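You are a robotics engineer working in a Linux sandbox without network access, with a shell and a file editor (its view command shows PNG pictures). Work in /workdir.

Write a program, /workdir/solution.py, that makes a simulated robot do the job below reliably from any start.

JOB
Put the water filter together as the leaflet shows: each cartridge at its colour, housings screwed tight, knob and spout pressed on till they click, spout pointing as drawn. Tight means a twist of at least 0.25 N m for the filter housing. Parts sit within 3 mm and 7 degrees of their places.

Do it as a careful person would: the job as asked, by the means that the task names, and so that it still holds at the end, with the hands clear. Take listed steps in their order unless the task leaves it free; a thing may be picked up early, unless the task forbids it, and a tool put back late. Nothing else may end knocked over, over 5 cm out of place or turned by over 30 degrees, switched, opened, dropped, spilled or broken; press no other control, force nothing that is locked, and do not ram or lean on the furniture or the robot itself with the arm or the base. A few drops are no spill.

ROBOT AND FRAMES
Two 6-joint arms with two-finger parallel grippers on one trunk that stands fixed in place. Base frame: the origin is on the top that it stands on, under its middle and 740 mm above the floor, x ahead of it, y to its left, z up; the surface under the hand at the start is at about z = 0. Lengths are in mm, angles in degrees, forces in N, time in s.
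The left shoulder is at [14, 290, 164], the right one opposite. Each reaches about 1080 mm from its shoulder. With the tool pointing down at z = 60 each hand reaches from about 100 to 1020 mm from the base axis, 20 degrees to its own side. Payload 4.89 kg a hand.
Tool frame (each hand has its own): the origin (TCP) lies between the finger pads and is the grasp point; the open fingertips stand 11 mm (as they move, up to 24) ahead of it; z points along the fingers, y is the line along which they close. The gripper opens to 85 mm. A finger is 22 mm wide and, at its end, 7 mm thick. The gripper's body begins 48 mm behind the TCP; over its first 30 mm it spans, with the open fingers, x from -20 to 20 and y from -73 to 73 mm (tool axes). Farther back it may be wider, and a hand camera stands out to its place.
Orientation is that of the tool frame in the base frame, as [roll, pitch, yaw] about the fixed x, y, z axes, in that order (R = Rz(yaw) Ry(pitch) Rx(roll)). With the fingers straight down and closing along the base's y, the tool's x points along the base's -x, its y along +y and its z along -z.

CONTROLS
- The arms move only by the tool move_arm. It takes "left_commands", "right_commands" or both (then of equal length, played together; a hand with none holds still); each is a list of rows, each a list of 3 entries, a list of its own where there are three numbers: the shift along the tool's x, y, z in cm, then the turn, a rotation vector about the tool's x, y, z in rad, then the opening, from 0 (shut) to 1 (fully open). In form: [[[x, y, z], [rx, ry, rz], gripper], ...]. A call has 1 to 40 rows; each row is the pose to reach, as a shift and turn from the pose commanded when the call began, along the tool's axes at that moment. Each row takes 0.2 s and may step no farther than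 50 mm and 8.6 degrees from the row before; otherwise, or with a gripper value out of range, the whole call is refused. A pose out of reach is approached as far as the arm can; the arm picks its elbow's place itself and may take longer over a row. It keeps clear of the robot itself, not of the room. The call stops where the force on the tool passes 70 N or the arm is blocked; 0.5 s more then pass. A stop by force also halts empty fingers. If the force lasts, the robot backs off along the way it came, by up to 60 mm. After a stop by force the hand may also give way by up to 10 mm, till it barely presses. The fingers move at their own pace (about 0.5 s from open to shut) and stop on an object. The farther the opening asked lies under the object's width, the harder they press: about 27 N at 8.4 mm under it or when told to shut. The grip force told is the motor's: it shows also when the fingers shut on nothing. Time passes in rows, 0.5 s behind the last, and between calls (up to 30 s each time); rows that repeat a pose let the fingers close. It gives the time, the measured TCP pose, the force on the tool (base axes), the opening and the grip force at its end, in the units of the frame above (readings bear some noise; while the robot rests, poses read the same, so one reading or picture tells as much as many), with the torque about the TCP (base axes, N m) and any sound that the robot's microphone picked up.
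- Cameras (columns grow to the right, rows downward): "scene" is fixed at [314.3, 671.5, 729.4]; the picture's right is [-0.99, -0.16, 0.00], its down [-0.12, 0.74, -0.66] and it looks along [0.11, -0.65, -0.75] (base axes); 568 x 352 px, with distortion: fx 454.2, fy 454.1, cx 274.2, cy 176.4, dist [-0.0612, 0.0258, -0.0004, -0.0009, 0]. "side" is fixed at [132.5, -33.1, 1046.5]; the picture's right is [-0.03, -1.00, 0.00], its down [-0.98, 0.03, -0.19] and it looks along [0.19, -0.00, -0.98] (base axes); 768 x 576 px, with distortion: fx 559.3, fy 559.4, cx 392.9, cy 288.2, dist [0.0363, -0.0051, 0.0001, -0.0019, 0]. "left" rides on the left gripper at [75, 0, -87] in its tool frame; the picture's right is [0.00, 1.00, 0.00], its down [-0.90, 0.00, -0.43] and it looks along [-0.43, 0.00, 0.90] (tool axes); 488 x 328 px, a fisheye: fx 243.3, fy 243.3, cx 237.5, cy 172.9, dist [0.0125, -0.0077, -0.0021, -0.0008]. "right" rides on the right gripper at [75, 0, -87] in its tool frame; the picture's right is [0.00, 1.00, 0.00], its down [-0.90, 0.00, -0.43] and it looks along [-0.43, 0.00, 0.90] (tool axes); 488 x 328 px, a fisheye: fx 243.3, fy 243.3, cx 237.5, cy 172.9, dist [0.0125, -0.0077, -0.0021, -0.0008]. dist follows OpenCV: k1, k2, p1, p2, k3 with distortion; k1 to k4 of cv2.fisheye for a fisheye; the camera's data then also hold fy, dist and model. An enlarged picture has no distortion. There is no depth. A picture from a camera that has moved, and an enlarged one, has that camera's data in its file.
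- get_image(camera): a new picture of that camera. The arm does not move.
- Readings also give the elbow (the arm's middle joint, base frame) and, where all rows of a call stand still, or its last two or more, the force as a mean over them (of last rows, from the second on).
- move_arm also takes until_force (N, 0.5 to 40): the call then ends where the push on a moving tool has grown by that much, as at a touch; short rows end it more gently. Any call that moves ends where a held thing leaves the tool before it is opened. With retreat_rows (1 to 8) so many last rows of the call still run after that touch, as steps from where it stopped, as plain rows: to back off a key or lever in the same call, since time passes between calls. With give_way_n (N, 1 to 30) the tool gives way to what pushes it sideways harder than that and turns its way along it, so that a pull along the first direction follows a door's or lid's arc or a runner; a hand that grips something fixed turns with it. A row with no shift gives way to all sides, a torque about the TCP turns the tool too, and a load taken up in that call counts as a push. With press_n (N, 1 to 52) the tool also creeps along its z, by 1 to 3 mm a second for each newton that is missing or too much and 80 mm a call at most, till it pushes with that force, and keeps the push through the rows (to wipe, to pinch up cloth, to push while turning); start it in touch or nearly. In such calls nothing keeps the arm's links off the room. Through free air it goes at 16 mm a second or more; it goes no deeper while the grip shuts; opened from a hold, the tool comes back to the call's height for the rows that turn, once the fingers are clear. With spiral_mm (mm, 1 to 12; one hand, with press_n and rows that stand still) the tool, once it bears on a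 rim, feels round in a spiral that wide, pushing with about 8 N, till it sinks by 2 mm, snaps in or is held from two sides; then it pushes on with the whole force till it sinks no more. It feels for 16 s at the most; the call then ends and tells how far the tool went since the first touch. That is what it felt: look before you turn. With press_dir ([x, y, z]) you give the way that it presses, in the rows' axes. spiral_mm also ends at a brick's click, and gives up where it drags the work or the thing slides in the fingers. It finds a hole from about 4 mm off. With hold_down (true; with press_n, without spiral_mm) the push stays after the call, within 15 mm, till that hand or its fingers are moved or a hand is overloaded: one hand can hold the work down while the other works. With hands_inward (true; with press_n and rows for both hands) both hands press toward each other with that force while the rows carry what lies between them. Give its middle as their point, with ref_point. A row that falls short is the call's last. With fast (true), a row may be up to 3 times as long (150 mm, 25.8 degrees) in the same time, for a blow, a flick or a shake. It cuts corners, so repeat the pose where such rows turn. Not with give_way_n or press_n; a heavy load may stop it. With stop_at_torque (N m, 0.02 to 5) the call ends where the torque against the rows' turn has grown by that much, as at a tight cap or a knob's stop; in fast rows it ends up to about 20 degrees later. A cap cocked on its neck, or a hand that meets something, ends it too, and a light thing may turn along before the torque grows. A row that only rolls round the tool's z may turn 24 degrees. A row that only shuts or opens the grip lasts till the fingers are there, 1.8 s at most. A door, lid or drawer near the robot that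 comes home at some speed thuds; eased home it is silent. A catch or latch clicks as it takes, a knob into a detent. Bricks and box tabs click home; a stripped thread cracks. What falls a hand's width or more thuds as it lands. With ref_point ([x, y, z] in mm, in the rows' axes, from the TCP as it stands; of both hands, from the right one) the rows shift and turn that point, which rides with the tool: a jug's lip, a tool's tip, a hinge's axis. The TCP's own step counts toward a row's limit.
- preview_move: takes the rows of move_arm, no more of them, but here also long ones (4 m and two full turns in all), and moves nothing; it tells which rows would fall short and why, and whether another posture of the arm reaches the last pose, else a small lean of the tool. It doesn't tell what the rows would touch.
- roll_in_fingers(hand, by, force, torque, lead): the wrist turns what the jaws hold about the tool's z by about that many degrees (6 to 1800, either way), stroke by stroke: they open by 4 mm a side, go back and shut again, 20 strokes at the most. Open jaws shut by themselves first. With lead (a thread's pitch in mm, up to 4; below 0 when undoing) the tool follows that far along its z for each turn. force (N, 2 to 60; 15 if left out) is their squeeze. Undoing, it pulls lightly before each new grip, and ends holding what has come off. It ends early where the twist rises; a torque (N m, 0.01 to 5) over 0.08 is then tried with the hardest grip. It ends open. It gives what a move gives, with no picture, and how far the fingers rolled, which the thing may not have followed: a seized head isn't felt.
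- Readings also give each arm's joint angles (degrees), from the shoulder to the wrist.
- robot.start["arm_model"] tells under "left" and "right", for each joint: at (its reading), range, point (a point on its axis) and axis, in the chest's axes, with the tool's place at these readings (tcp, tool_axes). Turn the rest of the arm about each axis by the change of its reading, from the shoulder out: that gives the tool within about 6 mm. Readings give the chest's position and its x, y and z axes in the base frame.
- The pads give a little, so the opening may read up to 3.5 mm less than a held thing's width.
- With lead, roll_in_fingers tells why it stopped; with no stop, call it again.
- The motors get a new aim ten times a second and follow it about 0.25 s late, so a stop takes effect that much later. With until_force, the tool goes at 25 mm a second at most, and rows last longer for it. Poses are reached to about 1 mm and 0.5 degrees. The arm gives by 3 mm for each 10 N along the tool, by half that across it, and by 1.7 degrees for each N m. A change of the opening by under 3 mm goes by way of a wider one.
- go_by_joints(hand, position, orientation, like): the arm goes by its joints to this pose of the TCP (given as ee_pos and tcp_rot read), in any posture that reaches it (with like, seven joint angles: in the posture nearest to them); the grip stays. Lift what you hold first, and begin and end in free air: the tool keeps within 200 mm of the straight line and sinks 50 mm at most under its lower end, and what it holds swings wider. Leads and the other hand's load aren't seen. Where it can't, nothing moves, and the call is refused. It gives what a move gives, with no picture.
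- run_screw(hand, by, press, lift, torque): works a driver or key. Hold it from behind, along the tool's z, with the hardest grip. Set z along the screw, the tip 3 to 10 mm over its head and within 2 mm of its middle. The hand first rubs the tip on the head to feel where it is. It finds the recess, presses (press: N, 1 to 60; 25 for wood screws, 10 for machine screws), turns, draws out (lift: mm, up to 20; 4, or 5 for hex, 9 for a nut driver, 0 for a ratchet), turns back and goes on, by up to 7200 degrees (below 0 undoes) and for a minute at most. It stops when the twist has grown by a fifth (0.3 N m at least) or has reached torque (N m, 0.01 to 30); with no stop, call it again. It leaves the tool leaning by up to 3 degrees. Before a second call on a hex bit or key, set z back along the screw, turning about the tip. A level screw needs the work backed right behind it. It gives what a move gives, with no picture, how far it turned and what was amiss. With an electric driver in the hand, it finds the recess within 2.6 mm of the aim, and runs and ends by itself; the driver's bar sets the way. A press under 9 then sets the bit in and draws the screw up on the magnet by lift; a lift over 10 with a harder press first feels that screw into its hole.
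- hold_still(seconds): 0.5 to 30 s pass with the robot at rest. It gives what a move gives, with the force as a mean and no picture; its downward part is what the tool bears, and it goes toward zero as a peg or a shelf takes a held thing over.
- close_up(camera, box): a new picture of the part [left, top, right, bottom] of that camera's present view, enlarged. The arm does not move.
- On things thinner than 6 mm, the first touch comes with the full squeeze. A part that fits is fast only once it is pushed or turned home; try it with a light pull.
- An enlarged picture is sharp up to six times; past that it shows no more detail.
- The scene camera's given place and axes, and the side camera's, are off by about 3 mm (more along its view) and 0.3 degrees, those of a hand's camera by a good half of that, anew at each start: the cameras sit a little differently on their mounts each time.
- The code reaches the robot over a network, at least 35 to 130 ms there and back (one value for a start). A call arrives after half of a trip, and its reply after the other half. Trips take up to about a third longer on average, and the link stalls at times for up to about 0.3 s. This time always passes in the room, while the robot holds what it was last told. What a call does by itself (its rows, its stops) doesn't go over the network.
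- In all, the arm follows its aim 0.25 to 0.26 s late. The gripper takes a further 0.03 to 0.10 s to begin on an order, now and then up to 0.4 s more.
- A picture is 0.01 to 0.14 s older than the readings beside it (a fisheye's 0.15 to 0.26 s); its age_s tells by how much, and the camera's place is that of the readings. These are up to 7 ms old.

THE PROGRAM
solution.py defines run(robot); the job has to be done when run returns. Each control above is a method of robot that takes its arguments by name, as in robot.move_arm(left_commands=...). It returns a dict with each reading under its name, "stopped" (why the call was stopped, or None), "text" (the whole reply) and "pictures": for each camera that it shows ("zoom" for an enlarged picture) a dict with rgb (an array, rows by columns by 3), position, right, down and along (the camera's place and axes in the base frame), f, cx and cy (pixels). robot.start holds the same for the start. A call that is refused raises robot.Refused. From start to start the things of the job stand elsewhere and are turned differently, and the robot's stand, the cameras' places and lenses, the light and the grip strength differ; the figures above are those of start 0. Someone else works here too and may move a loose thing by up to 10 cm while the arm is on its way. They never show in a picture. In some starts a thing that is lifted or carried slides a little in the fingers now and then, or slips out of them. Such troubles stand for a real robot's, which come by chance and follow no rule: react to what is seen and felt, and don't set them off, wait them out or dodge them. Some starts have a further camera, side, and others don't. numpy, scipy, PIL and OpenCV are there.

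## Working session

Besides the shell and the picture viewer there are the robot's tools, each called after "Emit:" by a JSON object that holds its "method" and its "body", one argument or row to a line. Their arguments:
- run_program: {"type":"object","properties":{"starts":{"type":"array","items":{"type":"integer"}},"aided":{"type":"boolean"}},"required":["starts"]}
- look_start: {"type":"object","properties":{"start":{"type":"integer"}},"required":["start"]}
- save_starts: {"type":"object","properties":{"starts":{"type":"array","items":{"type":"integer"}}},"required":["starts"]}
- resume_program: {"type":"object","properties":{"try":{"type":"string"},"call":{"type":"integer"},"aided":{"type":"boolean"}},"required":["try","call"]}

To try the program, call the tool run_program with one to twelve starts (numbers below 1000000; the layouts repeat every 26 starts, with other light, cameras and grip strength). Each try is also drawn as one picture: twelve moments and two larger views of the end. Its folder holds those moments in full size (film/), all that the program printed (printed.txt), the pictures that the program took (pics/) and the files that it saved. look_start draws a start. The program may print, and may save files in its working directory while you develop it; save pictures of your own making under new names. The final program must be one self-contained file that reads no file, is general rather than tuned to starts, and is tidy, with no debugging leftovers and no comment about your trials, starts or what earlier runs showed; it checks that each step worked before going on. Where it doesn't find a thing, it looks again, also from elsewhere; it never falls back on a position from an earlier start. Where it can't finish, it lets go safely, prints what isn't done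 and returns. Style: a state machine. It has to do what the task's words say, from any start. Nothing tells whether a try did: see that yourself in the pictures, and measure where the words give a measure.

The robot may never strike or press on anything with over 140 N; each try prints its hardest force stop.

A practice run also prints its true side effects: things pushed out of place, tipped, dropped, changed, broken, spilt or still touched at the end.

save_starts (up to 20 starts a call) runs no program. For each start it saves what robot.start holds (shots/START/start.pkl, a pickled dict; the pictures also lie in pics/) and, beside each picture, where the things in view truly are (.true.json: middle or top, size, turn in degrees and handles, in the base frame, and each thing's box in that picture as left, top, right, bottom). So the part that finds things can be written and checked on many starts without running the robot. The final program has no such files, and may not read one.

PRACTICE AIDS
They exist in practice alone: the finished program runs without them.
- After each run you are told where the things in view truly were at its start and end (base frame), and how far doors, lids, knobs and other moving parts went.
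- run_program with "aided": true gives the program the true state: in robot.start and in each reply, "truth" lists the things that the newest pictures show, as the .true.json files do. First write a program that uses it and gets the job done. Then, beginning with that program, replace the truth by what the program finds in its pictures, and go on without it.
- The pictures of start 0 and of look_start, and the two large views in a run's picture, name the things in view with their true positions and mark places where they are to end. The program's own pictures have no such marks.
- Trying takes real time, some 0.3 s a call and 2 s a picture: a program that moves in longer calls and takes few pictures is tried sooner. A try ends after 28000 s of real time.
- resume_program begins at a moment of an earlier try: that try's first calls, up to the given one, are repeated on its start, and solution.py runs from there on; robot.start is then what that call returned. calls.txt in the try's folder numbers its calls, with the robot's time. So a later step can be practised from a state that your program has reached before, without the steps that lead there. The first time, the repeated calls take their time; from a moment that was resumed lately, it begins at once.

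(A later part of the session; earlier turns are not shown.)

```bash
cd /workdir; ls; wc -l src/*.py; ls runs | tail -20
```

```text
__pycache__
dev
log.txt
pics
runs
shots
solution.py
src
start0
  182 src/a_head.py
  120 src/b_kin.py
  142 src/c_parts.py
  395 src/d_vision.py
  181 src/e_scene.py
  253 src/f_arm.py
  172 src/g_plan.py
  420 src/h_job.py
 1865 total
021_start19
021_start20
021_start21
021_start22
021_start23
021_start24
021_start25
021_start26
022_start27
022_start28
022_start29
022_start31
022_start32
022_start33
022_start34
022_start35
022_start36
022_start37
022_start41
022_start50
```

```bash
cd /workdir; cat src/a_head.py src/b_kin.py src/c_parts.py
```

```text
"""Assemble the water filter: seals, cartridges, housings, knob and spout, in the leaflet's order.

Everything is located with the hand cameras, by fitting the outlines of the known parts to the
pictures. A small planner chooses the arm and the grasp, and a state machine takes one part at a
time from finding it to checking its seat. Lengths are in mm, angles in degrees.
"""
import re
from dataclasses import dataclass
from enum import Enum, auto
from functools import cached_property
from itertools import islice, permutations, product, takewhile

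import cv2
import numpy as np
from scipy.ndimage import gaussian_filter1d
from scipy.spatial.transform import Rotation

# ---------------------------------------------------------------------------------------------
# Geometry
# ---------------------------------------------------------------------------------------------

X, Y, UP = np.eye(3)
TOOL_DOWN = np.diag([-1.0, 1.0, -1.0])


def vec(*values):
    return np.array(values, float)


def norm(v):
    return np.sqrt(np.einsum("...i,...i", v, v))


def unit(v):
    return v / np.maximum(norm(v), 1e-9)[..., None]


def turn(axis, degrees):
    return Rotation.from_rotvec(np.radians(degrees) * axis).as_matrix()


def turn_vector(matrix):
    return Rotation.from_matrix(matrix).as_rotvec()


def turn_angle(matrix):
    return np.degrees(norm(turn_vector(matrix)))


def turn_onto(a, b):
    """The smallest rotation that takes direction a to direction b."""
    axis = np.cross(a, b)
    angle = np.degrees(np.arctan2(norm(axis), a @ b))
    return turn(unit(axis) if norm(axis) > 1e-9 else X, angle)


def heading(v):
    return np.degrees(np.arctan2(v[1], v[0]))


def wrap(degrees):
    return (degrees + 180) % 360 - 180


def circle(radius, z, count=48):
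    a = np.linspace(0, 2 * np.pi, count, endpoint=False)
    return np.stack([radius * np.cos(a), radius * np.sin(a), np.full(count, z)], axis=1)


def corners(xs, ys, zs):
    return np.array(list(product(xs, ys, zs)), float)


class Pose:
    """A frame: its origin p and its axes, the columns of R."""

    def __init__(self, p=(0, 0, 0), R=np.eye(3)):
        self.p, self.R = np.array(p, float), R

    def __matmul__(self, other):
        return Pose(self(other.p), self.R @ other.R)

    def __call__(self, points):
        return np.asarray(points) @ self.R.T + self.p

    def inverse(self):
        return Pose(-self.R.T @ self.p, self.R.T)

    def shifted(self, shift):
        return Pose(self.p + shift, self.R)

    def raised(self, height):
        return self.shifted(height * UP)

    @property
    def axis(self):
        return self.R[:, 2]

    @property
    def tilt(self):
        return np.degrees(np.arccos(np.clip(self.R[2, 2], -1, 1)))


def between(a, b, share):
    return Pose(a.p + share * (b.p - a.p), a.R @ Rotation.from_rotvec(share * turn_vector(a.R.T @ b.R)).as_matrix())


def is_close(a, b):
    return norm(a.p - b.p) < 15 and turn_angle(a.R.T @ b.R) < 10


def nudge(values):
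    """The pose for a shift and a rotation vector in degrees."""
    return Pose(values[:3], Rotation.from_rotvec(np.radians(values[3:])).as_matrix())


def upright(point, yaw=0):
    return Pose(point, turn(UP, yaw))


def tool_pose(point, yaw, lean=0):
    """The tool pointing down, leaning about its closing line and then turned about the vertical."""
    return Pose(point, turn(UP, yaw) @ turn(Y, -lean) @ TOOL_DOWN)


class Solid:
    """A box (three half sizes) or a cylinder (radius and half length) about a pose.

    Its hull, the points that make up its outline, may be given where it has rounded edges.
    """

    def __init__(self, pose, half, colour=None, hull=None):
        self.pose, self.half, self.colour = pose, vec(*half), colour
        if hull is None and len(half) == 2:
            hull = np.r_[circle(half[0], -half[1]), circle(half[0], half[1])]
        self.hull = pose(corners(*np.outer(half, (-1, 1))) if hull is None else hull)

    def distance(self, points):
        d = np.abs(self.pose.inverse()(points))
        if len(self.half) == 2:
            d = np.stack([np.hypot(d[..., 0], d[..., 1]), d[..., 2]], axis=-1)
        d = d - self.half
        return norm(np.maximum(d, 0)) + np.minimum(d.max(axis=-1), 0)

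    def hides(self, eye, points, margin):
        """Which points lie behind the solid, grown by a margin, as seen from the eye."""
        local, half = self.pose.inverse(), self.half + margin
        start = local(eye)
        way = local(points) - start + 1e-9
        flat = slice(0, 3) if len(half) == 3 else slice(-1, None)
        ends = np.stack([(sign * half[flat] - start[flat]) / way[:, flat] for sign in (-1, 1)])
        enter, leave = ends.min(axis=0).max(axis=1), ends.max(axis=0).min(axis=1)
        if len(half) == 2:
            square = (way[:, :2] ** 2).sum(axis=1)
            nearest = -(way[:, :2] @ start[:2]) / square
            inside = nearest ** 2 - (start[:2] @ start[:2] - half[0] ** 2) / square
            chord = np.sign(inside) * np.sqrt(np.abs(inside))
            enter, leave = np.maximum(enter, nearest - chord), np.minimum(leave, nearest + chord)
        return (enter < leave) & (leave > 0) & (enter < 1)


def rod(a, b, radius, colour=None):
    a, b = vec(*a), vec(*b)
    return Solid(Pose((a + b) / 2, turn_onto(UP, unit(b - a))), (radius, norm(b - a) / 2), colour)


def post(bottom, top, radius, colour=None, at=(0, 0), taper=(0, 0)):
    """An upright cylinder, whose top tapers over a height and by a width."""
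    half = (top - bottom) / 2
    hull = np.r_[circle(radius, -half), circle(radius, half - taper[0]), circle(radius - taper[1], half)]
    return Solid(Pose((*at, bottom + half)), (radius, half), colour, hull)


def slab(length, width, height, colour=None, rounding=0):
    """A box on the table, with rounded edges."""
    half = vec(length, width, height) / 2
    ball = np.concatenate([circle(np.cos(a), np.sin(a), 16) for a in np.radians(np.arange(-75, 76, 15))])
    hull = np.sign(ball + 1e-6) * (half - rounding) + rounding * ball
    hull = np.r_[hull, np.sign(ball - 1e-6) * (half - rounding) + rounding * ball]
    return Solid(Pose((0, 0, half[2])), half, colour, hull)


# ---------------------------------------------------------------------------------------------
# The robot's shape
# ---------------------------------------------------------------------------------------------

SHOULDER_Z, UPPER_ARM, FOREARM, WRIST_SIDE, WRIST_LINK, TOOL_LENGTH = 164, 425, 392, 134, 100, 242
JOINT_LOW = vec(-168, -93, 8, -64, 22, -171)
JOINT_HIGH = vec(168, 110, 162, 271, 158, 171)
FULL_GAP = 85
CAMERA = Pose((75, 0, -87), turn(Y, -25.55) @ turn(UP, 90))
MAST = [post(0, 46, 50), Solid(Pose((-28, 0, 96)), (102, 28, 15)), rod((-7, 0, 50), (-195, 0, 930), 22)]
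MAST_SPHERES = np.r_[[(0, 0, 20, 54)], np.linspace((-110, 0, 96, 32), (54, 0, 96, 32), 8),
                     np.linspace((-7, 0, 50, 23), (-195, 0, 930, 23), 50)]
ARM_FEET = [post(0, 100, 80, at=(60, y)) for y in (420, -420)]


def fingertip(gap):
    """How far the fingertips stand ahead of the TCP."""
    return np.sqrt(57.2 ** 2 - (gap / 2 - 5) ** 2) - 32.6


def hand_spheres(gap):
    """The gripper and its camera as rows of x, y, z and radius, in the tool frame."""
    half, tip = gap / 2, fingertip(gap)
    finger = [(x, half + 3.5, tip - 3.5, 3.5) for x in (-8, 0, 8)]
    finger += [(x, half + 5, tip - 12, 5.5) for x in (-6, 6)]
    finger += [(x, half + 7, tip - back, 7.5) for x in (-4.5, 4.5) for back in (22, 33)]
    finger += [(x, half + out, tip - 50, 12) for x in (-6, 6) for out in (8, 22)]
    finger += [(x, 39 + half / 2, tip - 68, 15) for x in (-5, 5)]
    finger += [(x, 22 + half / 2, tip - 66, 15) for x in (-7, 7)]
    finger += [(x, 54 + half / 8, tip - 88, 16) for x in (-5, 5)]
    finger += [(0, 12, -70, 23), (0, 32, -72, 23), (0, 28, -92, 23)]
    body = [(0, 0, z, 41) for z in (-125, -155, -185)]
    body += [(-42, 0, -100, 23), (55, 0, -112, 14), (82, 0, -97, 24)]
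    return np.array(finger + [(x, -y, z, r) for x, y, z, r in finger] + body)


class Kinematics:
    """One arm's joints and links. The left arm is the mirror image of the right one."""

    def __init__(self, side, base):
        self.mirror = vec(1, 1 if side == "right" else -1, 1)
        self.base = vec(base[0], base[1], 0)

    def joints(self, pose):
        """The elbow-up joint angles for a tool pose, or None where it is out of reach."""
        R = pose.R * np.outer(self.mirror, self.mirror)
        wrist = self.mirror * (pose.p - self.base) - TOOL_LENGTH * R[:, 2]
        radius = np.hypot(wrist[0], wrist[1])
        if radius <= WRIST_SIDE:
            return None
        pan = np.arctan2(wrist[1], wrist[0]) - np.arcsin(WRIST_SIDE / radius)
        out, side = vec(np.cos(pan), np.sin(pan), 0), vec(-np.sin(pan), np.cos(pan), 0)
        link = unit(np.cross(R[:, 2], side))
        ahead, above = (wrist - WRIST_LINK * link) @ out, wrist[2] - WRIST_LINK * link[2] - SHOULDER_Z
        cosine = (ahead ** 2 + above ** 2 - UPPER_ARM ** 2 - FOREARM ** 2) / (2 * UPPER_ARM * FOREARM)
        if abs(cosine) > 1:
            return None
        elbow = np.arccos(cosine)
        lift = np.arctan2(ahead, above) - np.arctan2(FOREARM * np.sin(elbow), UPPER_ARM + FOREARM * cosine)
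        roll = np.arctan2(R[:, 2] @ np.cross(R[:, 0], link), -link @ R[:, 0])
        return np.degrees([pan, lift, elbow, lift + elbow + np.arctan2(link[2], link @ out),
                           np.arccos(R[:, 2] @ side), roll])

    def reach(self, pose):
        """Like joints, but also None where a joint would be near its end."""
        q = self.joints(pose)
        return q if q is not None and np.all((q > JOINT_LOW) & (q < JOINT_HIGH)) else None

    def chain(self, qs):
        """For rows of joint angles: the axes and joints of the arm, and the tool's place and axes."""
        pan, lift, elbow, pitch, swing, roll = np.radians(np.atleast_2d(qs)).T[:, :, None]
        out, side = np.cos(pan) * X + np.sin(pan) * Y, np.cos(pan) * Y - np.sin(pan) * X
        bend, slope = lift + elbow, pitch - lift - elbow
        joint2 = SHOULDER_Z * UP + 0 * out
        joint3 = joint2 + UPPER_ARM * (np.sin(lift) * out + np.cos(lift) * UP)
        joint4 = joint3 + FOREARM * (np.sin(bend) * out + np.cos(bend) * UP)
        link = np.cos(slope) * out + np.sin(slope) * UP
        z = np.cos(swing) * side + np.sin(swing) * np.cross(side, link)
        x = -np.cos(roll) * link - np.sin(roll) * np.cross(z, link)
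        m = self.mirror
        side, link, x, z = m * side, m * link, m * x, m * z
        joints = [self.base + m * joint for joint in (joint2, joint3, joint4)]
        tcp = joints[2] + WRIST_SIDE * side + WRIST_LINK * link + TOOL_LENGTH * z
        return side, link, joints, tcp, np.stack([x, np.cross(z, x), z], axis=-1)

    def poses(self, qs):
        return [Pose(p, R) for p, R in zip(*self.chain(qs)[3:])]

    def spheres(self, qs, hand):
        """Centres and radii of spheres that fill the arm's groups of links, for rows of joint angles."""
        side, link, (shoulder, elbow, wrist), tcp, R = self.chain(qs)
        corner = wrist + WRIST_SIDE * side

        def row(a, b, radius, count):
            return [(a + (b - a) * t, radius) for t in np.linspace(0, 1, count)]

        def group(items):
            return np.stack([c for c, _ in items], axis=1), np.array([r for _, r in items], float)

        return {
            "shoulder": group([(shoulder - 160 * UP, 80)] + row(shoulder - 110 * UP, shoulder + 10 * UP, 66, 4)
                              + row(shoulder + 50 * side, shoulder + 158 * side, 60, 4)),
            "upper arm": group(row(shoulder + 138 * side, elbow + 138 * side, 52, 11)
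                               + row(elbow + 27 * side, elbow + 147 * side, 58, 4)),
            "heel": group([(shoulder + 138 * side, 88)]),
            "forearm": group(row(elbow + 7 * side, wrist + 7 * side, 42, 11)
                             + row(wrist - 13 * side, wrist + 70 * side, 42, 3)),
            "wrist": group(row(corner - 10 * link, corner + 60 * link, 42, 3)
                           + row(tcp - 262 * R[..., 2], tcp - 215 * R[..., 2], 42, 2)),
            "hand": (tcp[:, None] + np.einsum("nij,kj->nki", R, hand[:, :3]), hand[:, 3]),
        }


def sphere_gap(a, b):
    """The least distance between two groups of spheres, for each row of joint angles."""
    (ca, ra), (cb, rb) = a, b
    squares = (ca ** 2).sum(-1)[:, :, None] + (cb ** 2).sum(-1)[:, None] - 2 * ca @ cb.transpose(0, 2, 1)
    return (np.sqrt(np.maximum(squares, 0)) - ra[:, None] - rb).min(axis=(1, 2))


# ---------------------------------------------------------------------------------------------
# The things on the table. Each has its origin in the middle of its foot, with z up.
# ---------------------------------------------------------------------------------------------

@dataclass(eq=False)
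class Kind:
    name: str
    solids: list
    hole: Solid = None  # through which the table shows
    width: float = 0    # between the pads
    pinch: tuple = ()   # the point at which it is held
    depth: float = 0    # how far the fingertips reach past that point
    seat: float = 0     # height of its foot when it is home
    entry: float = 0    # height of the rim that its foot has to pass on the way there
    push: float = 0     # the force that takes it there, in N
    tilts: tuple = (0, 90)  # at which it can rest by itself
    leans: tuple = ()       # at which it may rest against something

    @property
    def colour(self):
        return self.solids[0].colour

    @property
    def least_score(self):
        """How well a part has to match a picture; thin ones stand out less."""
        return 0.15 if self.colour in ("red", "chrome") else 0.33

    @property
    def mark(self):
        """Its biggest coloured piece, by which it is searched for."""
        return max((solid for solid in self.solids if solid.colour), key=lambda solid: solid.half[0] * solid.half.prod())

    @cached_property
    def box(self):
        points = np.concatenate([solid.hull for solid in self.solids])
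        return Solid(Pose((points.min(axis=0) + points.max(axis=0)) / 2), np.ptp(points, axis=0) / 2)

    @cached_property
    def height(self):
        return self.box.hull[:, 2].max()

    @property
    def reversal(self):
        """The turn that swaps its ends."""
        return Pose(self.height * UP, turn(X, 180))

    def resting(self, axes):
        """Its pose on the table with these axes, and with its middle over the origin."""
        return Pose((*(-self.height / 2 * axes[:2, 2]), -(self.skin @ axes[2]).min()), axes)

    @cached_property
    def skin(self):
        """Points on the surface and along the axes of a thing made of cylinders."""
        return np.concatenate([solid.pose(np.r_[circle(solid.half[0], z, 8 if solid.half[0] > 7 else 0), [z * UP]])
                               for solid in self.solids
                               for z in np.linspace(-solid.half[1], solid.half[1], 2 + int(solid.half[1] / 12))])


def gooseneck():
    bend = np.radians(np.linspace(0, 180, 9))
    line = [(0, 0, 54)] + [(30.3 * (1 - np.cos(a)), 0, 126 + 30.3 * np.sin(a)) for a in bend] + [(60.6, 0, 109)]
    return [rod(a, b, 4.7, "chrome") for a, b in zip(line, line[1:])]


# On the base, x runs from the inlet to the tap and y to the rear.
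NECKS = [(-120, 0), (-35, 0), (50, 0)]
STEM, SOCKET = (138, -28), (138, 24)
LABELS = [Solid(Pose((x, -52, 16.5)), (35, 0.5, 8.5)) for x, _ in NECKS]
BASE = Kind("base", [slab(339.5, 105, 31.5, "white", 6), *LABELS,
                     *(post(31, 47, 23, at=neck) for neck in NECKS),
                     *(post(47, 63, 6.4, "grey", neck, taper=(3.5, 2)) for neck in NECKS),
                     post(35, 47.5, 4.4, "yellow", STEM, taper=(1.5, 1.5)), post(31, 35, 11.5, at=STEM),
                     post(31, 59, 11.5, at=SOCKET), rod((-140, 52, 16), (-140, 69, 16), 7)])
LEAFLET = Kind("leaflet", [Solid(Pose((0, 0, 0), turn(X, 59)) @ Pose((0, 157, -75)), (211, 157, 75))])
BOARD = Kind("seal board", [slab(230, 70, 12, "brown"), slab(220, 36, 18)])
HOLDER = Kind("spout holder", [slab(80, 80, 12, "brown"), post(12, 46, 15, "brown")])
SPOUT_IN_HOLDER = 20

# The arms keep out of where the cameras have not searched: at first the whole rear of the table,
# then all that lies far to the sides of the base or behind its leaflet.
UNSEEN = Kind("rear of the table", [Solid(Pose((600, 0, 0)), (300, 800, 275))])
SURROUNDINGS = Kind("surroundings", [Solid(Pose((-850, 200, 0)), (300, 330, 140)),
                                     Solid(Pose((850, 200, 0)), (300, 330, 140)),
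                                     Solid(Pose((0, 680, 0)), (1200, 300, 1200))])

SEAL = Kind("seal", [post(0.6, 4.8, 27.7, "red", taper=(2, 2))], hole=post(1.9, 2.1, 23.5),
            width=56, pinch=(0, 0, 3), depth=6.5, seat=31.5, entry=47, push=3, tilts=(0,), leans=(10, 20))
CARTRIDGES = [Kind(f"{colour} cartridge", [post(0, 90, 17.55, colour, taper=(0.7, 1))],
                   width=36, pinch=(0, 0, 74), depth=14, seat=47, entry=63, push=6, leans=(15, 30, 55, 70, 80))
              for colour in ("yellow", "black", "green")]
HOUSING = Kind("housing", [post(0, 12, 28, "blue"), post(12, 89, 25), post(89, 117, 27.2, "blue", taper=(7.5, 4.4))],
               hole=post(11.9, 12.1, 24), width=55, pinch=(0, 0, 102), depth=15, seat=34.6, entry=47, push=8,
               tilts=(0, 90, 180), leans=(15, 30, 65, 78, 102, 115, 150))
KNOB = Kind("knob", [post(0, 24, 12.65, "black", taper=(4.8, 2.7))],
            width=26, pinch=(0, 0, 15), depth=9, seat=35, entry=48, push=15)
SPOUT = Kind("spout", [post(25.3, 50.4, 10.5, "chrome"), post(0, 25.3, 5.8, "chrome"),
                       post(50.3, 50.5, 10.5, "crease"), *gooseneck()],
             width=10, pinch=(5, 0, 142), depth=24, seat=33, entry=59, push=15, tilts=(90,), leans=(70, 80, 100, 110))
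LYING_SPOUT_PINCH, LYING_SPOUT_DEPTH = (0, 0, 70), 5


@dataclass(eq=False)
class Thing:
    kind: Kind
    pose: Pose
    is_doubtful: bool = False   # it may have fallen, and has not had a close look since

    @property
    def middle(self):
        return self.pose(self.kind.height / 2 * UP)

    @property
    def skin(self):
        return self.pose(self.kind.skin)

    @property
    def is_lying(self):
        return 45 < self.pose.tilt <= 135

    @property
    def is_standing(self):
        return self.pose.tilt <= 45

    @property
    def reversed_pose(self):
        """Its pose if its ends were the other way round."""
        return self.pose @ self.kind.reversal

    def distance(self, points):
        """How far points are from the thing; for those that are far off, how far at least."""
        local = self.pose.inverse()(points)
        distances = self.kind.box.distance(local)
        near = distances < 110
        if near.any():
            distances[near] = np.min([solid.distance(local[near]) for solid in self.kind.solids], axis=0)
        return distances

    def hides(self, eye, points, margin):
        local = self.pose.inverse()
        return np.any([solid.hides(local(eye), local(points), margin) for solid in self.kind.solids], axis=0)
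```

```bash
cd /workdir; cat src/d_vision.py
```

```text
# ---------------------------------------------------------------------------------------------
# Seeing
# ---------------------------------------------------------------------------------------------

TABLE_AREA = vec(-100, -560), vec(760, 680)
FISHEYE_CIRCLE = 268


def ramp(values, low, high):
    return np.clip((values - low) / (high - low), 0, 1)


def sample(image, pixels):
    pixels = np.asarray(pixels, np.float32)
    return cv2.remap(image, pixels[..., 0], pixels[..., 1], cv2.INTER_LINEAR, borderMode=cv2.BORDER_REPLICATE)


def paint(mask, polygon, value=1):
    cv2.fillPoly(mask, [np.round(np.clip(polygon, -5000, 5000) * 16).astype(np.int32)], value, shift=4)


def tool_of(picture):
    """Where the tool was when its camera took a picture."""
    axes = Rotation.from_matrix(np.transpose([picture[name] for name in ("right", "down", "along")]))
    return Pose(picture["position"], axes.as_matrix()) @ CAMERA.inverse()


class View:
    """A hand camera's picture, with the place from which it was taken."""

    def __init__(self, picture, tool, mount, robot_spheres, cast=None):
        self.tool, self.mount = tool, mount
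        self.rgb = picture["rgb"].astype(np.float32)
        self.size = vec(*self.rgb.shape[1::-1])
        self.focal, self.centre = picture["f"], vec(picture["cx"], picture["cy"]) - 0.5
        self.is_fisheye = picture.get("model") == "fisheye"
        self.angles = np.linspace(0, 1.5, 1500)
        powers = self.angles[:, None] ** vec(1, 3, 5, 7, 9)
        self.radii = powers @ vec(1, *picture["dist"]) if self.is_fisheye else np.tan(self.angles)
        self.radii = np.maximum.accumulate(self.radii)
        self.blind = self.robot_mask(robot_spheres)
        self.light = np.log(cv2.GaussianBlur(self.rgb, (0, 0), 0.6) + 4)
        self.cast = self.table_colour() if cast is None else cast
        self.shades = {}

    @property
    def pose(self):
        return self.tool @ self.mount

    def pixels(self, points):
        """Where points given in the camera's frame appear."""
        aside = np.maximum(np.hypot(points[..., 0], points[..., 1]), 1e-9)
        radius = np.interp(np.arctan2(aside, points[..., 2]), self.angles, self.radii)
        return self.centre + self.focal * (radius / aside)[..., None] * points[..., :2]

    def project(self, points):
        return self.pixels(self.pose.inverse()(points))

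    def onto(self, pixels, height):
        """The points at this height that the pixels show."""
        flat = (pixels - self.centre) / self.focal
        angle = np.interp(norm(flat), self.radii, self.angles)[..., None]
        ray = np.concatenate([np.sin(angle) * unit(flat), np.cos(angle)], axis=-1) @ self.pose.R.T
        return self.pose.p + ray * ((height - self.pose.p[2]) / np.minimum(ray[..., 2:], -0.01))

    def scale(self, point):
        """Pixels per mm at a point."""
        return self.focal / norm(point - self.pose.p)

    def shows(self, pixels):
        within = np.clip(pixels, 2, self.size - 3)
        column, row = np.moveaxis(within.round().astype(int), -1, 0)
        return np.all(within == pixels, axis=-1) & (self.blind[row, column] == 0)

    def robot_mask(self, spheres):
        """Where the robot, or the lens's rim, covers the table."""
        mask = np.zeros(self.rgb.shape[:2], np.uint8)
        if self.is_fisheye:
            mask = cv2.circle(mask + 1, tuple(self.centre.round().astype(int)), FISHEYE_CIRCLE, 0, -1)
        for centre, radius in zip(self.pose.inverse()(spheres[:, :3]), spheres[:, 3]):
            distance = norm(centre)
            if centre[2] > 0.3 * distance and distance > 1.6 * radius:
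                rim = circle(radius, np.sqrt(distance ** 2 - radius ** 2), 20)
                paint(mask, self.pixels(rim @ turn_onto(UP, centre / distance).T))
        return mask

    def table_colour(self):
        """The table's red and blue against its green, which tells the colour of the light."""
        pixels = self.project(corners(np.linspace(130, 480, 30), np.linspace(-330, 480, 40), [0]))
        light = sample(self.light, pixels[None, self.shows(pixels)])[0]
        return np.median(light[:, ::2] - light[:, 1:2], axis=0)

    def shade(self, colour):
        """How much each pixel looks like this colour: 0 for not at all, 1 for clearly."""
        if colour not in self.shades:
            self.shades[colour] = self.new_shade(colour).astype(np.float32)
        return self.shades[colour]

    def new_shade(self, colour):
        bright = self.light.mean(axis=2)
        usual = np.median(bright[self.blind == 0])
        red, blue = np.moveaxis(self.light[..., ::2] - self.light[..., 1:2] - self.cast, 2, 0)
        if colour == "black":
            span = int(min(self.focal * 80 / self.pose.p[2], 300))
            seen = np.where(self.blind, usual, bright)
            around = cv2.morphologyEx(seen, cv2.MORPH_CLOSE, np.ones((span, span), np.uint8))
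            darkness = np.maximum(around - bright - 0.1, 0) / 0.8   # it goes on past 1, to stand out in a shadow
            return darkness * ramp(np.hypot(red - 0.09, blue + 0.06), 0.32, 0.16)
        if colour == "chrome":
            span = int(min(self.focal * 45 / self.pose.p[2], 100)) | 1
            around = np.log(cv2.medianBlur(self.rgb.astype(np.uint8), span) + 4.0)
            return ramp(norm(self.light - around), 0.04, 0.25)
        if colour == "red":
            return ramp(np.expm1(red) * np.exp(self.light[..., 1] - usual), 0.15, 0.55) * ramp(red + blue, -0.1, 0.1)
        if colour == "brown":
            return ramp(red, 0.14, 0.32) * ramp(-blue - red, 0.2, 0.05)
        if colour == "yellow":
            return ramp(-blue - np.abs(red), 0.05, 0.3)
        if colour == "green":
            return ramp(np.minimum(-red, -blue), 0.1, 0.3)
        if colour == "blue":
            return ramp(blue - red, 0.1, 0.45) * ramp(blue, 0, 0.1)
        return 2 * bright + 3 * (red - blue) if colour == "white" else -2 * bright

    def outline(self, solid, placed, spacing=4):
        """Points along the outline of a solid, whose frame is `placed` in the camera's frame."""
        facing = Pose(R=turn_onto(UP, unit(placed(solid.pose.p)))).inverse()
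        points = facing(placed(solid.hull))
        flat = points[:, :2] / np.maximum(points[:, 2:], 1)
        order = cv2.convexHull(flat.astype(np.float32), returnPoints=False).ravel()
        loop = solid.hull[np.r_[order, order[0]]]
        way = np.r_[0, np.cumsum(norm(np.diff(self.pixels(placed(loop)), axis=0)) + 1e-6)]
        stops = np.linspace(0, way[-1], int(np.clip(way[-1] / spacing, 16, 240)), endpoint=False)
        points, onward = (np.stack([np.interp(stops + step, way, column, period=way[-1]) for column in loop.T], 1)
                          for step in (0, 0.5))
        along = unit(self.pixels(placed(onward)) - self.pixels(placed(points)))
        return points, along[:, ::-1] * (1, -1)

    def silhouette(self, solid, pose):
        placed = self.pose.inverse() @ pose
        return self.pixels(placed(self.outline(solid, placed, 3)[0]))

    def edges(self, pixels, normals, colour, reach):
        """Along each normal: how far out the part's edge lies, and how clear it is (0 to 1)."""
        blur = 0.9 if self.is_fisheye else 1.5
        steps = np.arange(-np.ceil(reach + 3 * blur), np.ceil(reach + 3 * blur) + 0.1, 0.5)
        lines = pixels[:, None] + steps[:, None] * normals[:, None]
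        contrast = norm(gaussian_filter1d(sample(self.rgb, lines), 1.6 * blur, axis=1, order=1)) * 5 * blur
        if colour in ("chrome", "crease"):
            fall = contrast / 70
        else:
            fall = -gaussian_filter1d(sample(self.shade(colour), lines), 2 * blur, axis=1, order=1) * 6 * blur
        liking = np.tanh(fall) * np.exp(-0.5 * (steps / reach) ** 2) * (np.abs(steps) <= reach) * self.shows(lines)
        rows, rough = np.arange(len(pixels)), liking.argmax(axis=1)
        close = np.abs(steps - steps[rough, None]) <= 1.2 * blur
        best = np.clip((contrast * close).argmax(axis=1), 1, len(steps) - 2)
        before, peak, after = (contrast[rows, best + i] for i in (-1, 0, 1))
        vertex = np.clip((after - before) / np.maximum(2 * (2 * peak - before - after), 1e-6), -1, 1)
        return steps[best] + 0.5 * vertex, ramp(fall[rows, rough], 0.08, 0.45) * (liking[rows, rough] > 0)


@dataclass
class Fit:
    pose: Pose
    mount: Pose
    support: float = 0      # the share of the outline that lies on edges, in the direction where it is least
    evidence: float = 0     # how many points of the outline lie on edges, less a part of those that don't


def visible_outline(view, kind, placed, others, spacing):
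    """The coloured outline of a thing, without what the robot or other things hide."""
    eye, in_room = placed.inverse().p, view.pose @ placed
    for solid in kind.solids:
        if solid.colour is None:
            continue
        points, normals = view.outline(solid, placed, spacing)
        pixels = view.pixels(placed(points))
        free = view.shows(pixels) & view.shows(pixels + 2 * normals)
        nearer = points + 3 * unit(eye - points)
        for piece in kind.solids:
            if piece is not solid:
                free &= ~piece.hides(eye, points - 8 * unit(eye - points) if piece.colour == solid.colour else nearer, 0)
        for thing in others:
            free &= ~thing.hides(view.pose.p, in_room(points + 9 * unit(eye - points)), 2)
        if free.any():
            yield solid.colour, points[free], pixels[free], normals[free]


def fit(views, thing, spread, reach, others=(), held=False, mount_spread=(0,) * 6):
    """Move a thing, and if asked the camera's mount, until its outline lies on the pictures' edges.

    `spread` tells how far it may shift and turn: about its middle along the base's axes or, when
    it is held, about the TCP along the tool's. The first search for edges goes `reach` mm wide.
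    """
    pivot = Pose() if held else Pose(thing.middle)
    scale = vec(*spread, *mount_spread)
    active = np.eye(12)[scale > 0] * scale

    def poses(x):
        values = x @ active
        return pivot @ nudge(values[:6]) @ pivot.inverse() @ thing.pose, views[0].mount @ nudge(values[6:])

    def placed(view, pose, mount):
        return (mount if held else view.tool @ mount).inverse() @ pose

    def find_marks(x, reach):
        for view in views:
            here = placed(view, *poses(x))
            density = view.focal / norm(here(thing.kind.height / 2 * UP))
            for colour, points, pixels, normals in visible_outline(view, thing.kind, here, others,
                                                                   3 if view.is_fisheye else 6):
                offsets, clarity = view.edges(pixels, normals, colour, max(reach * density, 2))
                yield view, points, pixels + offsets[:, None] * normals, normals, clarity, max(0.6, 0.2 * density)

    def misses(x):
        now = poses(x)
        return np.concatenate([((view.pixels(placed(view, *now)(points)) - found) * normals).sum(axis=1) / noise
                               for view, points, found, normals, _, noise in marks])

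    x = np.zeros(len(active))
    for width in (reach, reach / 2, reach / 4, 0.8):
        marks = list(find_marks(x, width))
        if not marks:
            return Fit(thing.pose, views[0].mount)
        clarity = np.concatenate([mark[4] for mark in marks])
        slopes = np.stack([misses(x + 0.01 * e) - misses(x - 0.01 * e) for e in np.eye(len(x))], axis=1) / 0.02
        for slack in (2 + width, 1.5 + width / 2, 1.5 + width / 4, 1.5):
            miss = misses(x)
            weight = 0.25 * clarity / (1 + (miss / slack) ** 2) ** 2
            information = slopes.T @ (slopes * weight[:, None]) + np.eye(len(x))
            x = x - np.linalg.solve(information, slopes.T @ (weight * miss) + x)
    borne = (np.abs(misses(x)) < 2) * clarity
    facing = np.concatenate([mark[3] for mark in marks]) @ circle(1, 0, 12)[:6, :2].T
    weights = facing ** 4 + 0.03
    return Fit(*poses(x), np.min(borne @ weights / (weights.sum(axis=0) + 1)), np.sum(borne - 0.25))


def best_fit(views, kind, guesses, spread, reach, others=(), held=False):
    """Fit from several first guesses. The first is the likeliest, and stands unless another is clearly better."""
    def refined(pose):
        return fit(views, Thing(kind, pose), spread, reach, others, held)

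    likeliest = refined(guesses[0])
    if likeliest.support > 0.85:
        return likeliest
    best = max(map(refined, guesses[1:]), key=lambda found: found.evidence, default=likeliest)
    if best.evidence < 1.1 * max(likeliest.evidence, 0) + 2:
        return likeliest
    return max((best, refined(best.pose)), key=lambda found: found.evidence)


def has_hole(view, end, radius):
    """Whether a sharp edge runs round the middle of a part's end, as the rim of a hole does and a shadow does not."""
    spokes = np.stack([circle(share * radius, 0, 36) for share in np.linspace(0.15, 0.75, 41)], axis=1)
    light = gaussian_filter1d(sample(view.light.mean(axis=2), view.project(end(spokes))), 1, axis=0, mode="wrap")
    sharp, soft = (gaussian_filter1d(light, blur, axis=1, mode="nearest") for blur in (1.5, 4))
    return np.median(np.abs(sharp - soft)[:, 8:32].max(axis=1)) > 0.011


def find_plate(view, colour, length, width, height, yaws, sides=(1, 1, 1, 1), others=()):
    """The level rectangle at this height whose edges stand out best, and their share that shows.

    `sides` weighs its front, rear, left and right edge.
    """
    cell, size, best = 3, 440, (-1, None)
    middle = np.r_[np.mean(TABLE_AREA, axis=0), height]
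    steps = cell * (np.arange(size) - size / 2)
    grid = middle + np.stack(np.meshgrid(steps, steps, [0]), axis=-1)[:, :, 0]
    pixels = view.project(grid)
    free = view.shows(pixels) & np.all((grid[..., :2] > TABLE_AREA[0]) & (grid[..., :2] < TABLE_AREA[1]), axis=-1)
    for thing in others:
        free &= thing.distance(grid) > 12
    plan = cv2.GaussianBlur(sample(view.shade(colour), pixels), (0, 0), 0.8)
    rises = np.stack([cv2.Sobel(plan, cv2.CV_32F, *order) / 2 * free for order in ((1, 0), (0, 1))], axis=-1)
    half_length, half_width = round(length / 2 / cell), round(width / 2 / cell)
    for yaw in yaws:
        spin = cv2.getRotationMatrix2D((size / 2, size / 2), float(yaw), 1)
        turned = cv2.warpAffine(rises, spin, (size, size)) @ turn(UP, yaw)[:2, :2].astype(np.float32)
        ends, flanks = np.moveaxis(turned / (norm(turned)[..., None] + 0.15), 2, 0)
        ends, flanks = (cv2.boxFilter(image ** 3, -1, box, normalize=False, borderType=cv2.BORDER_CONSTANT)
                        for image, box in ((ends, (1, 2 * half_width + 1)), (flanks, (2 * half_length + 1, 1))))
        score = (sides[0] * np.roll(flanks, half_width, 0) - sides[1] * np.roll(flanks, -half_width, 0)
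                 + sides[2] * np.roll(ends, half_length, 1) - sides[3] * np.roll(ends, -half_length, 1))
        score /= 2 * np.dot(sides, (half_length, half_length, half_width, half_width))
        row, column = np.unravel_index(score.argmax(), score.shape)
        if score[row, column] > best[0]:
            place = upright(middle * (1, 1, 0), yaw)((steps[column], steps[row], 0))
            best = score[row, column], upright(place, yaw)
    return best


def postures(kind, tilts):
    """The poses in which a part rests on the table at these tilts, with its middle over the origin."""
    for tilt in tilts:
        rolls = (90, -90) if kind is SPOUT else (0,)
        yaws = range(0, 180 if kind in CARTRIDGES and tilt == 90 else 360, 15) if tilt % 180 else (0,)
        yield from (kind.resting(turn(UP, yaw) @ turn(Y, tilt) @ turn(UP, roll)) for roll, yaw in product(rolls, yaws))


def match(view, thing, free, reach):
    """Slide a part to where its colour fills its silhouette and stops there; also tell how well.

    Only the pixels that are `free` count.
    """
    kind = thing.kind
    shapes = [view.silhouette(solid, thing.pose) for solid in kind.solids]
    density = view.scale(thing.middle)
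    band, slide = int(np.clip(4 * density, 2, 6)), int(reach * density)
    low = np.floor(np.concatenate(shapes).min(axis=0)).astype(int) - band - 1
    high = np.ceil(np.concatenate(shapes).max(axis=0)).astype(int) + band + 2
    regions = np.zeros((len(shapes), *(high - low)[::-1]), np.uint8)
    for region, shape in zip(regions, shapes):
        paint(region, shape - low)
    if kind.hole:
        paint(regions[0], view.silhouette(kind.hole, thing.pose) - low, 0)
    whole = regions.max(axis=0)
    weighed = [(0.25, regions[0]), (0.75, regions[2])] if kind is HOUSING else [(1, whole)]
    around = cv2.dilate(whole, cv2.getStructuringElement(cv2.MORPH_ELLIPSE, (2 * band + 1,) * 2))
    weighed.append((-1, around > np.max([region for _, region in weighed], axis=0)))
    crop = np.float32([[1, 0, slide - low[0]], [0, 1, slide - low[1]]]), tuple(high - low + 2 * slide)
    shade, free = (cv2.warpAffine(image, *crop) for image in (view.shade(kind.colour) * free, free))

    def mean(region):
        total, count = (cv2.matchTemplate(image, np.float32(region), cv2.TM_CCORR) for image in (shade, free))
        return total / np.maximum(count, 0.6 * region.sum() + 1)

    score = sum(weight * mean(region) for weight, region in weighed)
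    shift = vec(*np.unravel_index(score.argmax(), score.shape))[::-1] - slide
    moved = view.onto(view.project(thing.middle) + shift, thing.middle[2]) - thing.middle
    return float(score.max()), Thing(kind, thing.pose.shifted(moved))


def uncovered(view, kind, others):
    """The pixels where a part of this kind could show and not be confused with another thing."""
    covered = cv2.dilate(view.blind, np.ones((11, 11) if kind.colour in ("black", "chrome") else (1, 1), np.uint8))
    for thing in others:
        if thing.kind.colour == "white":
            solids = thing.kind.solids[1:]
        else:
            is_dark = thing.kind in (BOARD, HOLDER) and kind.colour == "black"
            solids = thing.kind.solids if is_dark or thing.kind.width else []
        for solid in solids:
            paint(covered, view.silhouette(solid, thing.pose))
    return np.float32(covered == 0)


def is_possible(view, part, others):
    """Whether a part could be at this place and be seen there."""
    middle = part.middle
    if np.any(middle[:2] < TABLE_AREA[0]) or np.any(middle[:2] > TABLE_AREA[1]):
        return False
    if any(solid.distance(part.skin).min() < -6 for solid in MAST + ARM_FEET):
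        return False
    return not any(thing.distance(part.skin).min() < -6 or norm(thing.middle - middle) < thing.kind.width / 2
                   or thing.kind is LEAFLET and thing.hides(view.pose.p, middle[None], 0)[0] for thing in others)


def resting_height(point, others):
    """The height of the base, the board or the table under a point."""
    for thing in others:
        under = thing.kind.solids[0].distance(thing.pose.inverse()(point) * (1, 1, 0)) < 3
        if under and (thing.kind is BOARD or thing.kind.colour == "white"):
            return BOARD.height if thing.kind is BOARD else SEAL.seat
    return 0


def find_parts(view, kind, others, tilts):
    """The places where a picture seems to show a loose part of this kind, at one of these tilts."""
    free = uncovered(view, kind, others)
    mark, size = kind.mark.pose.p, 2 * kind.mark.half[0] * view.focal / max(view.pose.p[2], 100)
    blurred = cv2.GaussianBlur(view.shade(kind.colour) * free, (0, 0), size / (10 if kind is SEAL else 4))
    peaks = np.argwhere((blurred == cv2.dilate(blurred, np.ones((int(size / 2) | 1,) * 2))) & (blurred > 0.08))
    peaks = peaks[np.argsort(-blurred[tuple(peaks.T)]), ::-1]
    points = view.onto(peaks, next(postures(kind, tilts))(mark)[2])
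    wanted = np.all((points[:, :2] > TABLE_AREA[0]) & (points[:, :2] < TABLE_AREA[1]), axis=1)
    for thing in others:
        if thing.kind in (LEAFLET, SURROUNDINGS):
            wanted &= ~thing.hides(view.pose.p, points, -10)
        elif kind is SPOUT:
            wanted &= ~thing.hides(view.pose.p, points, 2)
    found = []
    for peak in peaks[wanted][:20]:
        floor = resting_height(view.onto(peak, 25), others) * UP
        guesses = []
        for posture in postures(kind, tilts):
            pose = posture.shifted(floor)
            pose = pose.shifted(view.onto(peak, pose(mark)[2]) - pose(mark))
            guesses.append(match(view, Thing(kind, pose), free, 0.7 * kind.width))
            if guesses[0][0] < 0.08 and kind is not SPOUT:
                break
        for _, guess in {guesses[0], max(guesses, key=lambda guess: guess[0])}:
            found.append(match(view, guess, free, 8))
    return [part for score, part in found if score > kind.least_score and is_possible(view, part, others)]
```

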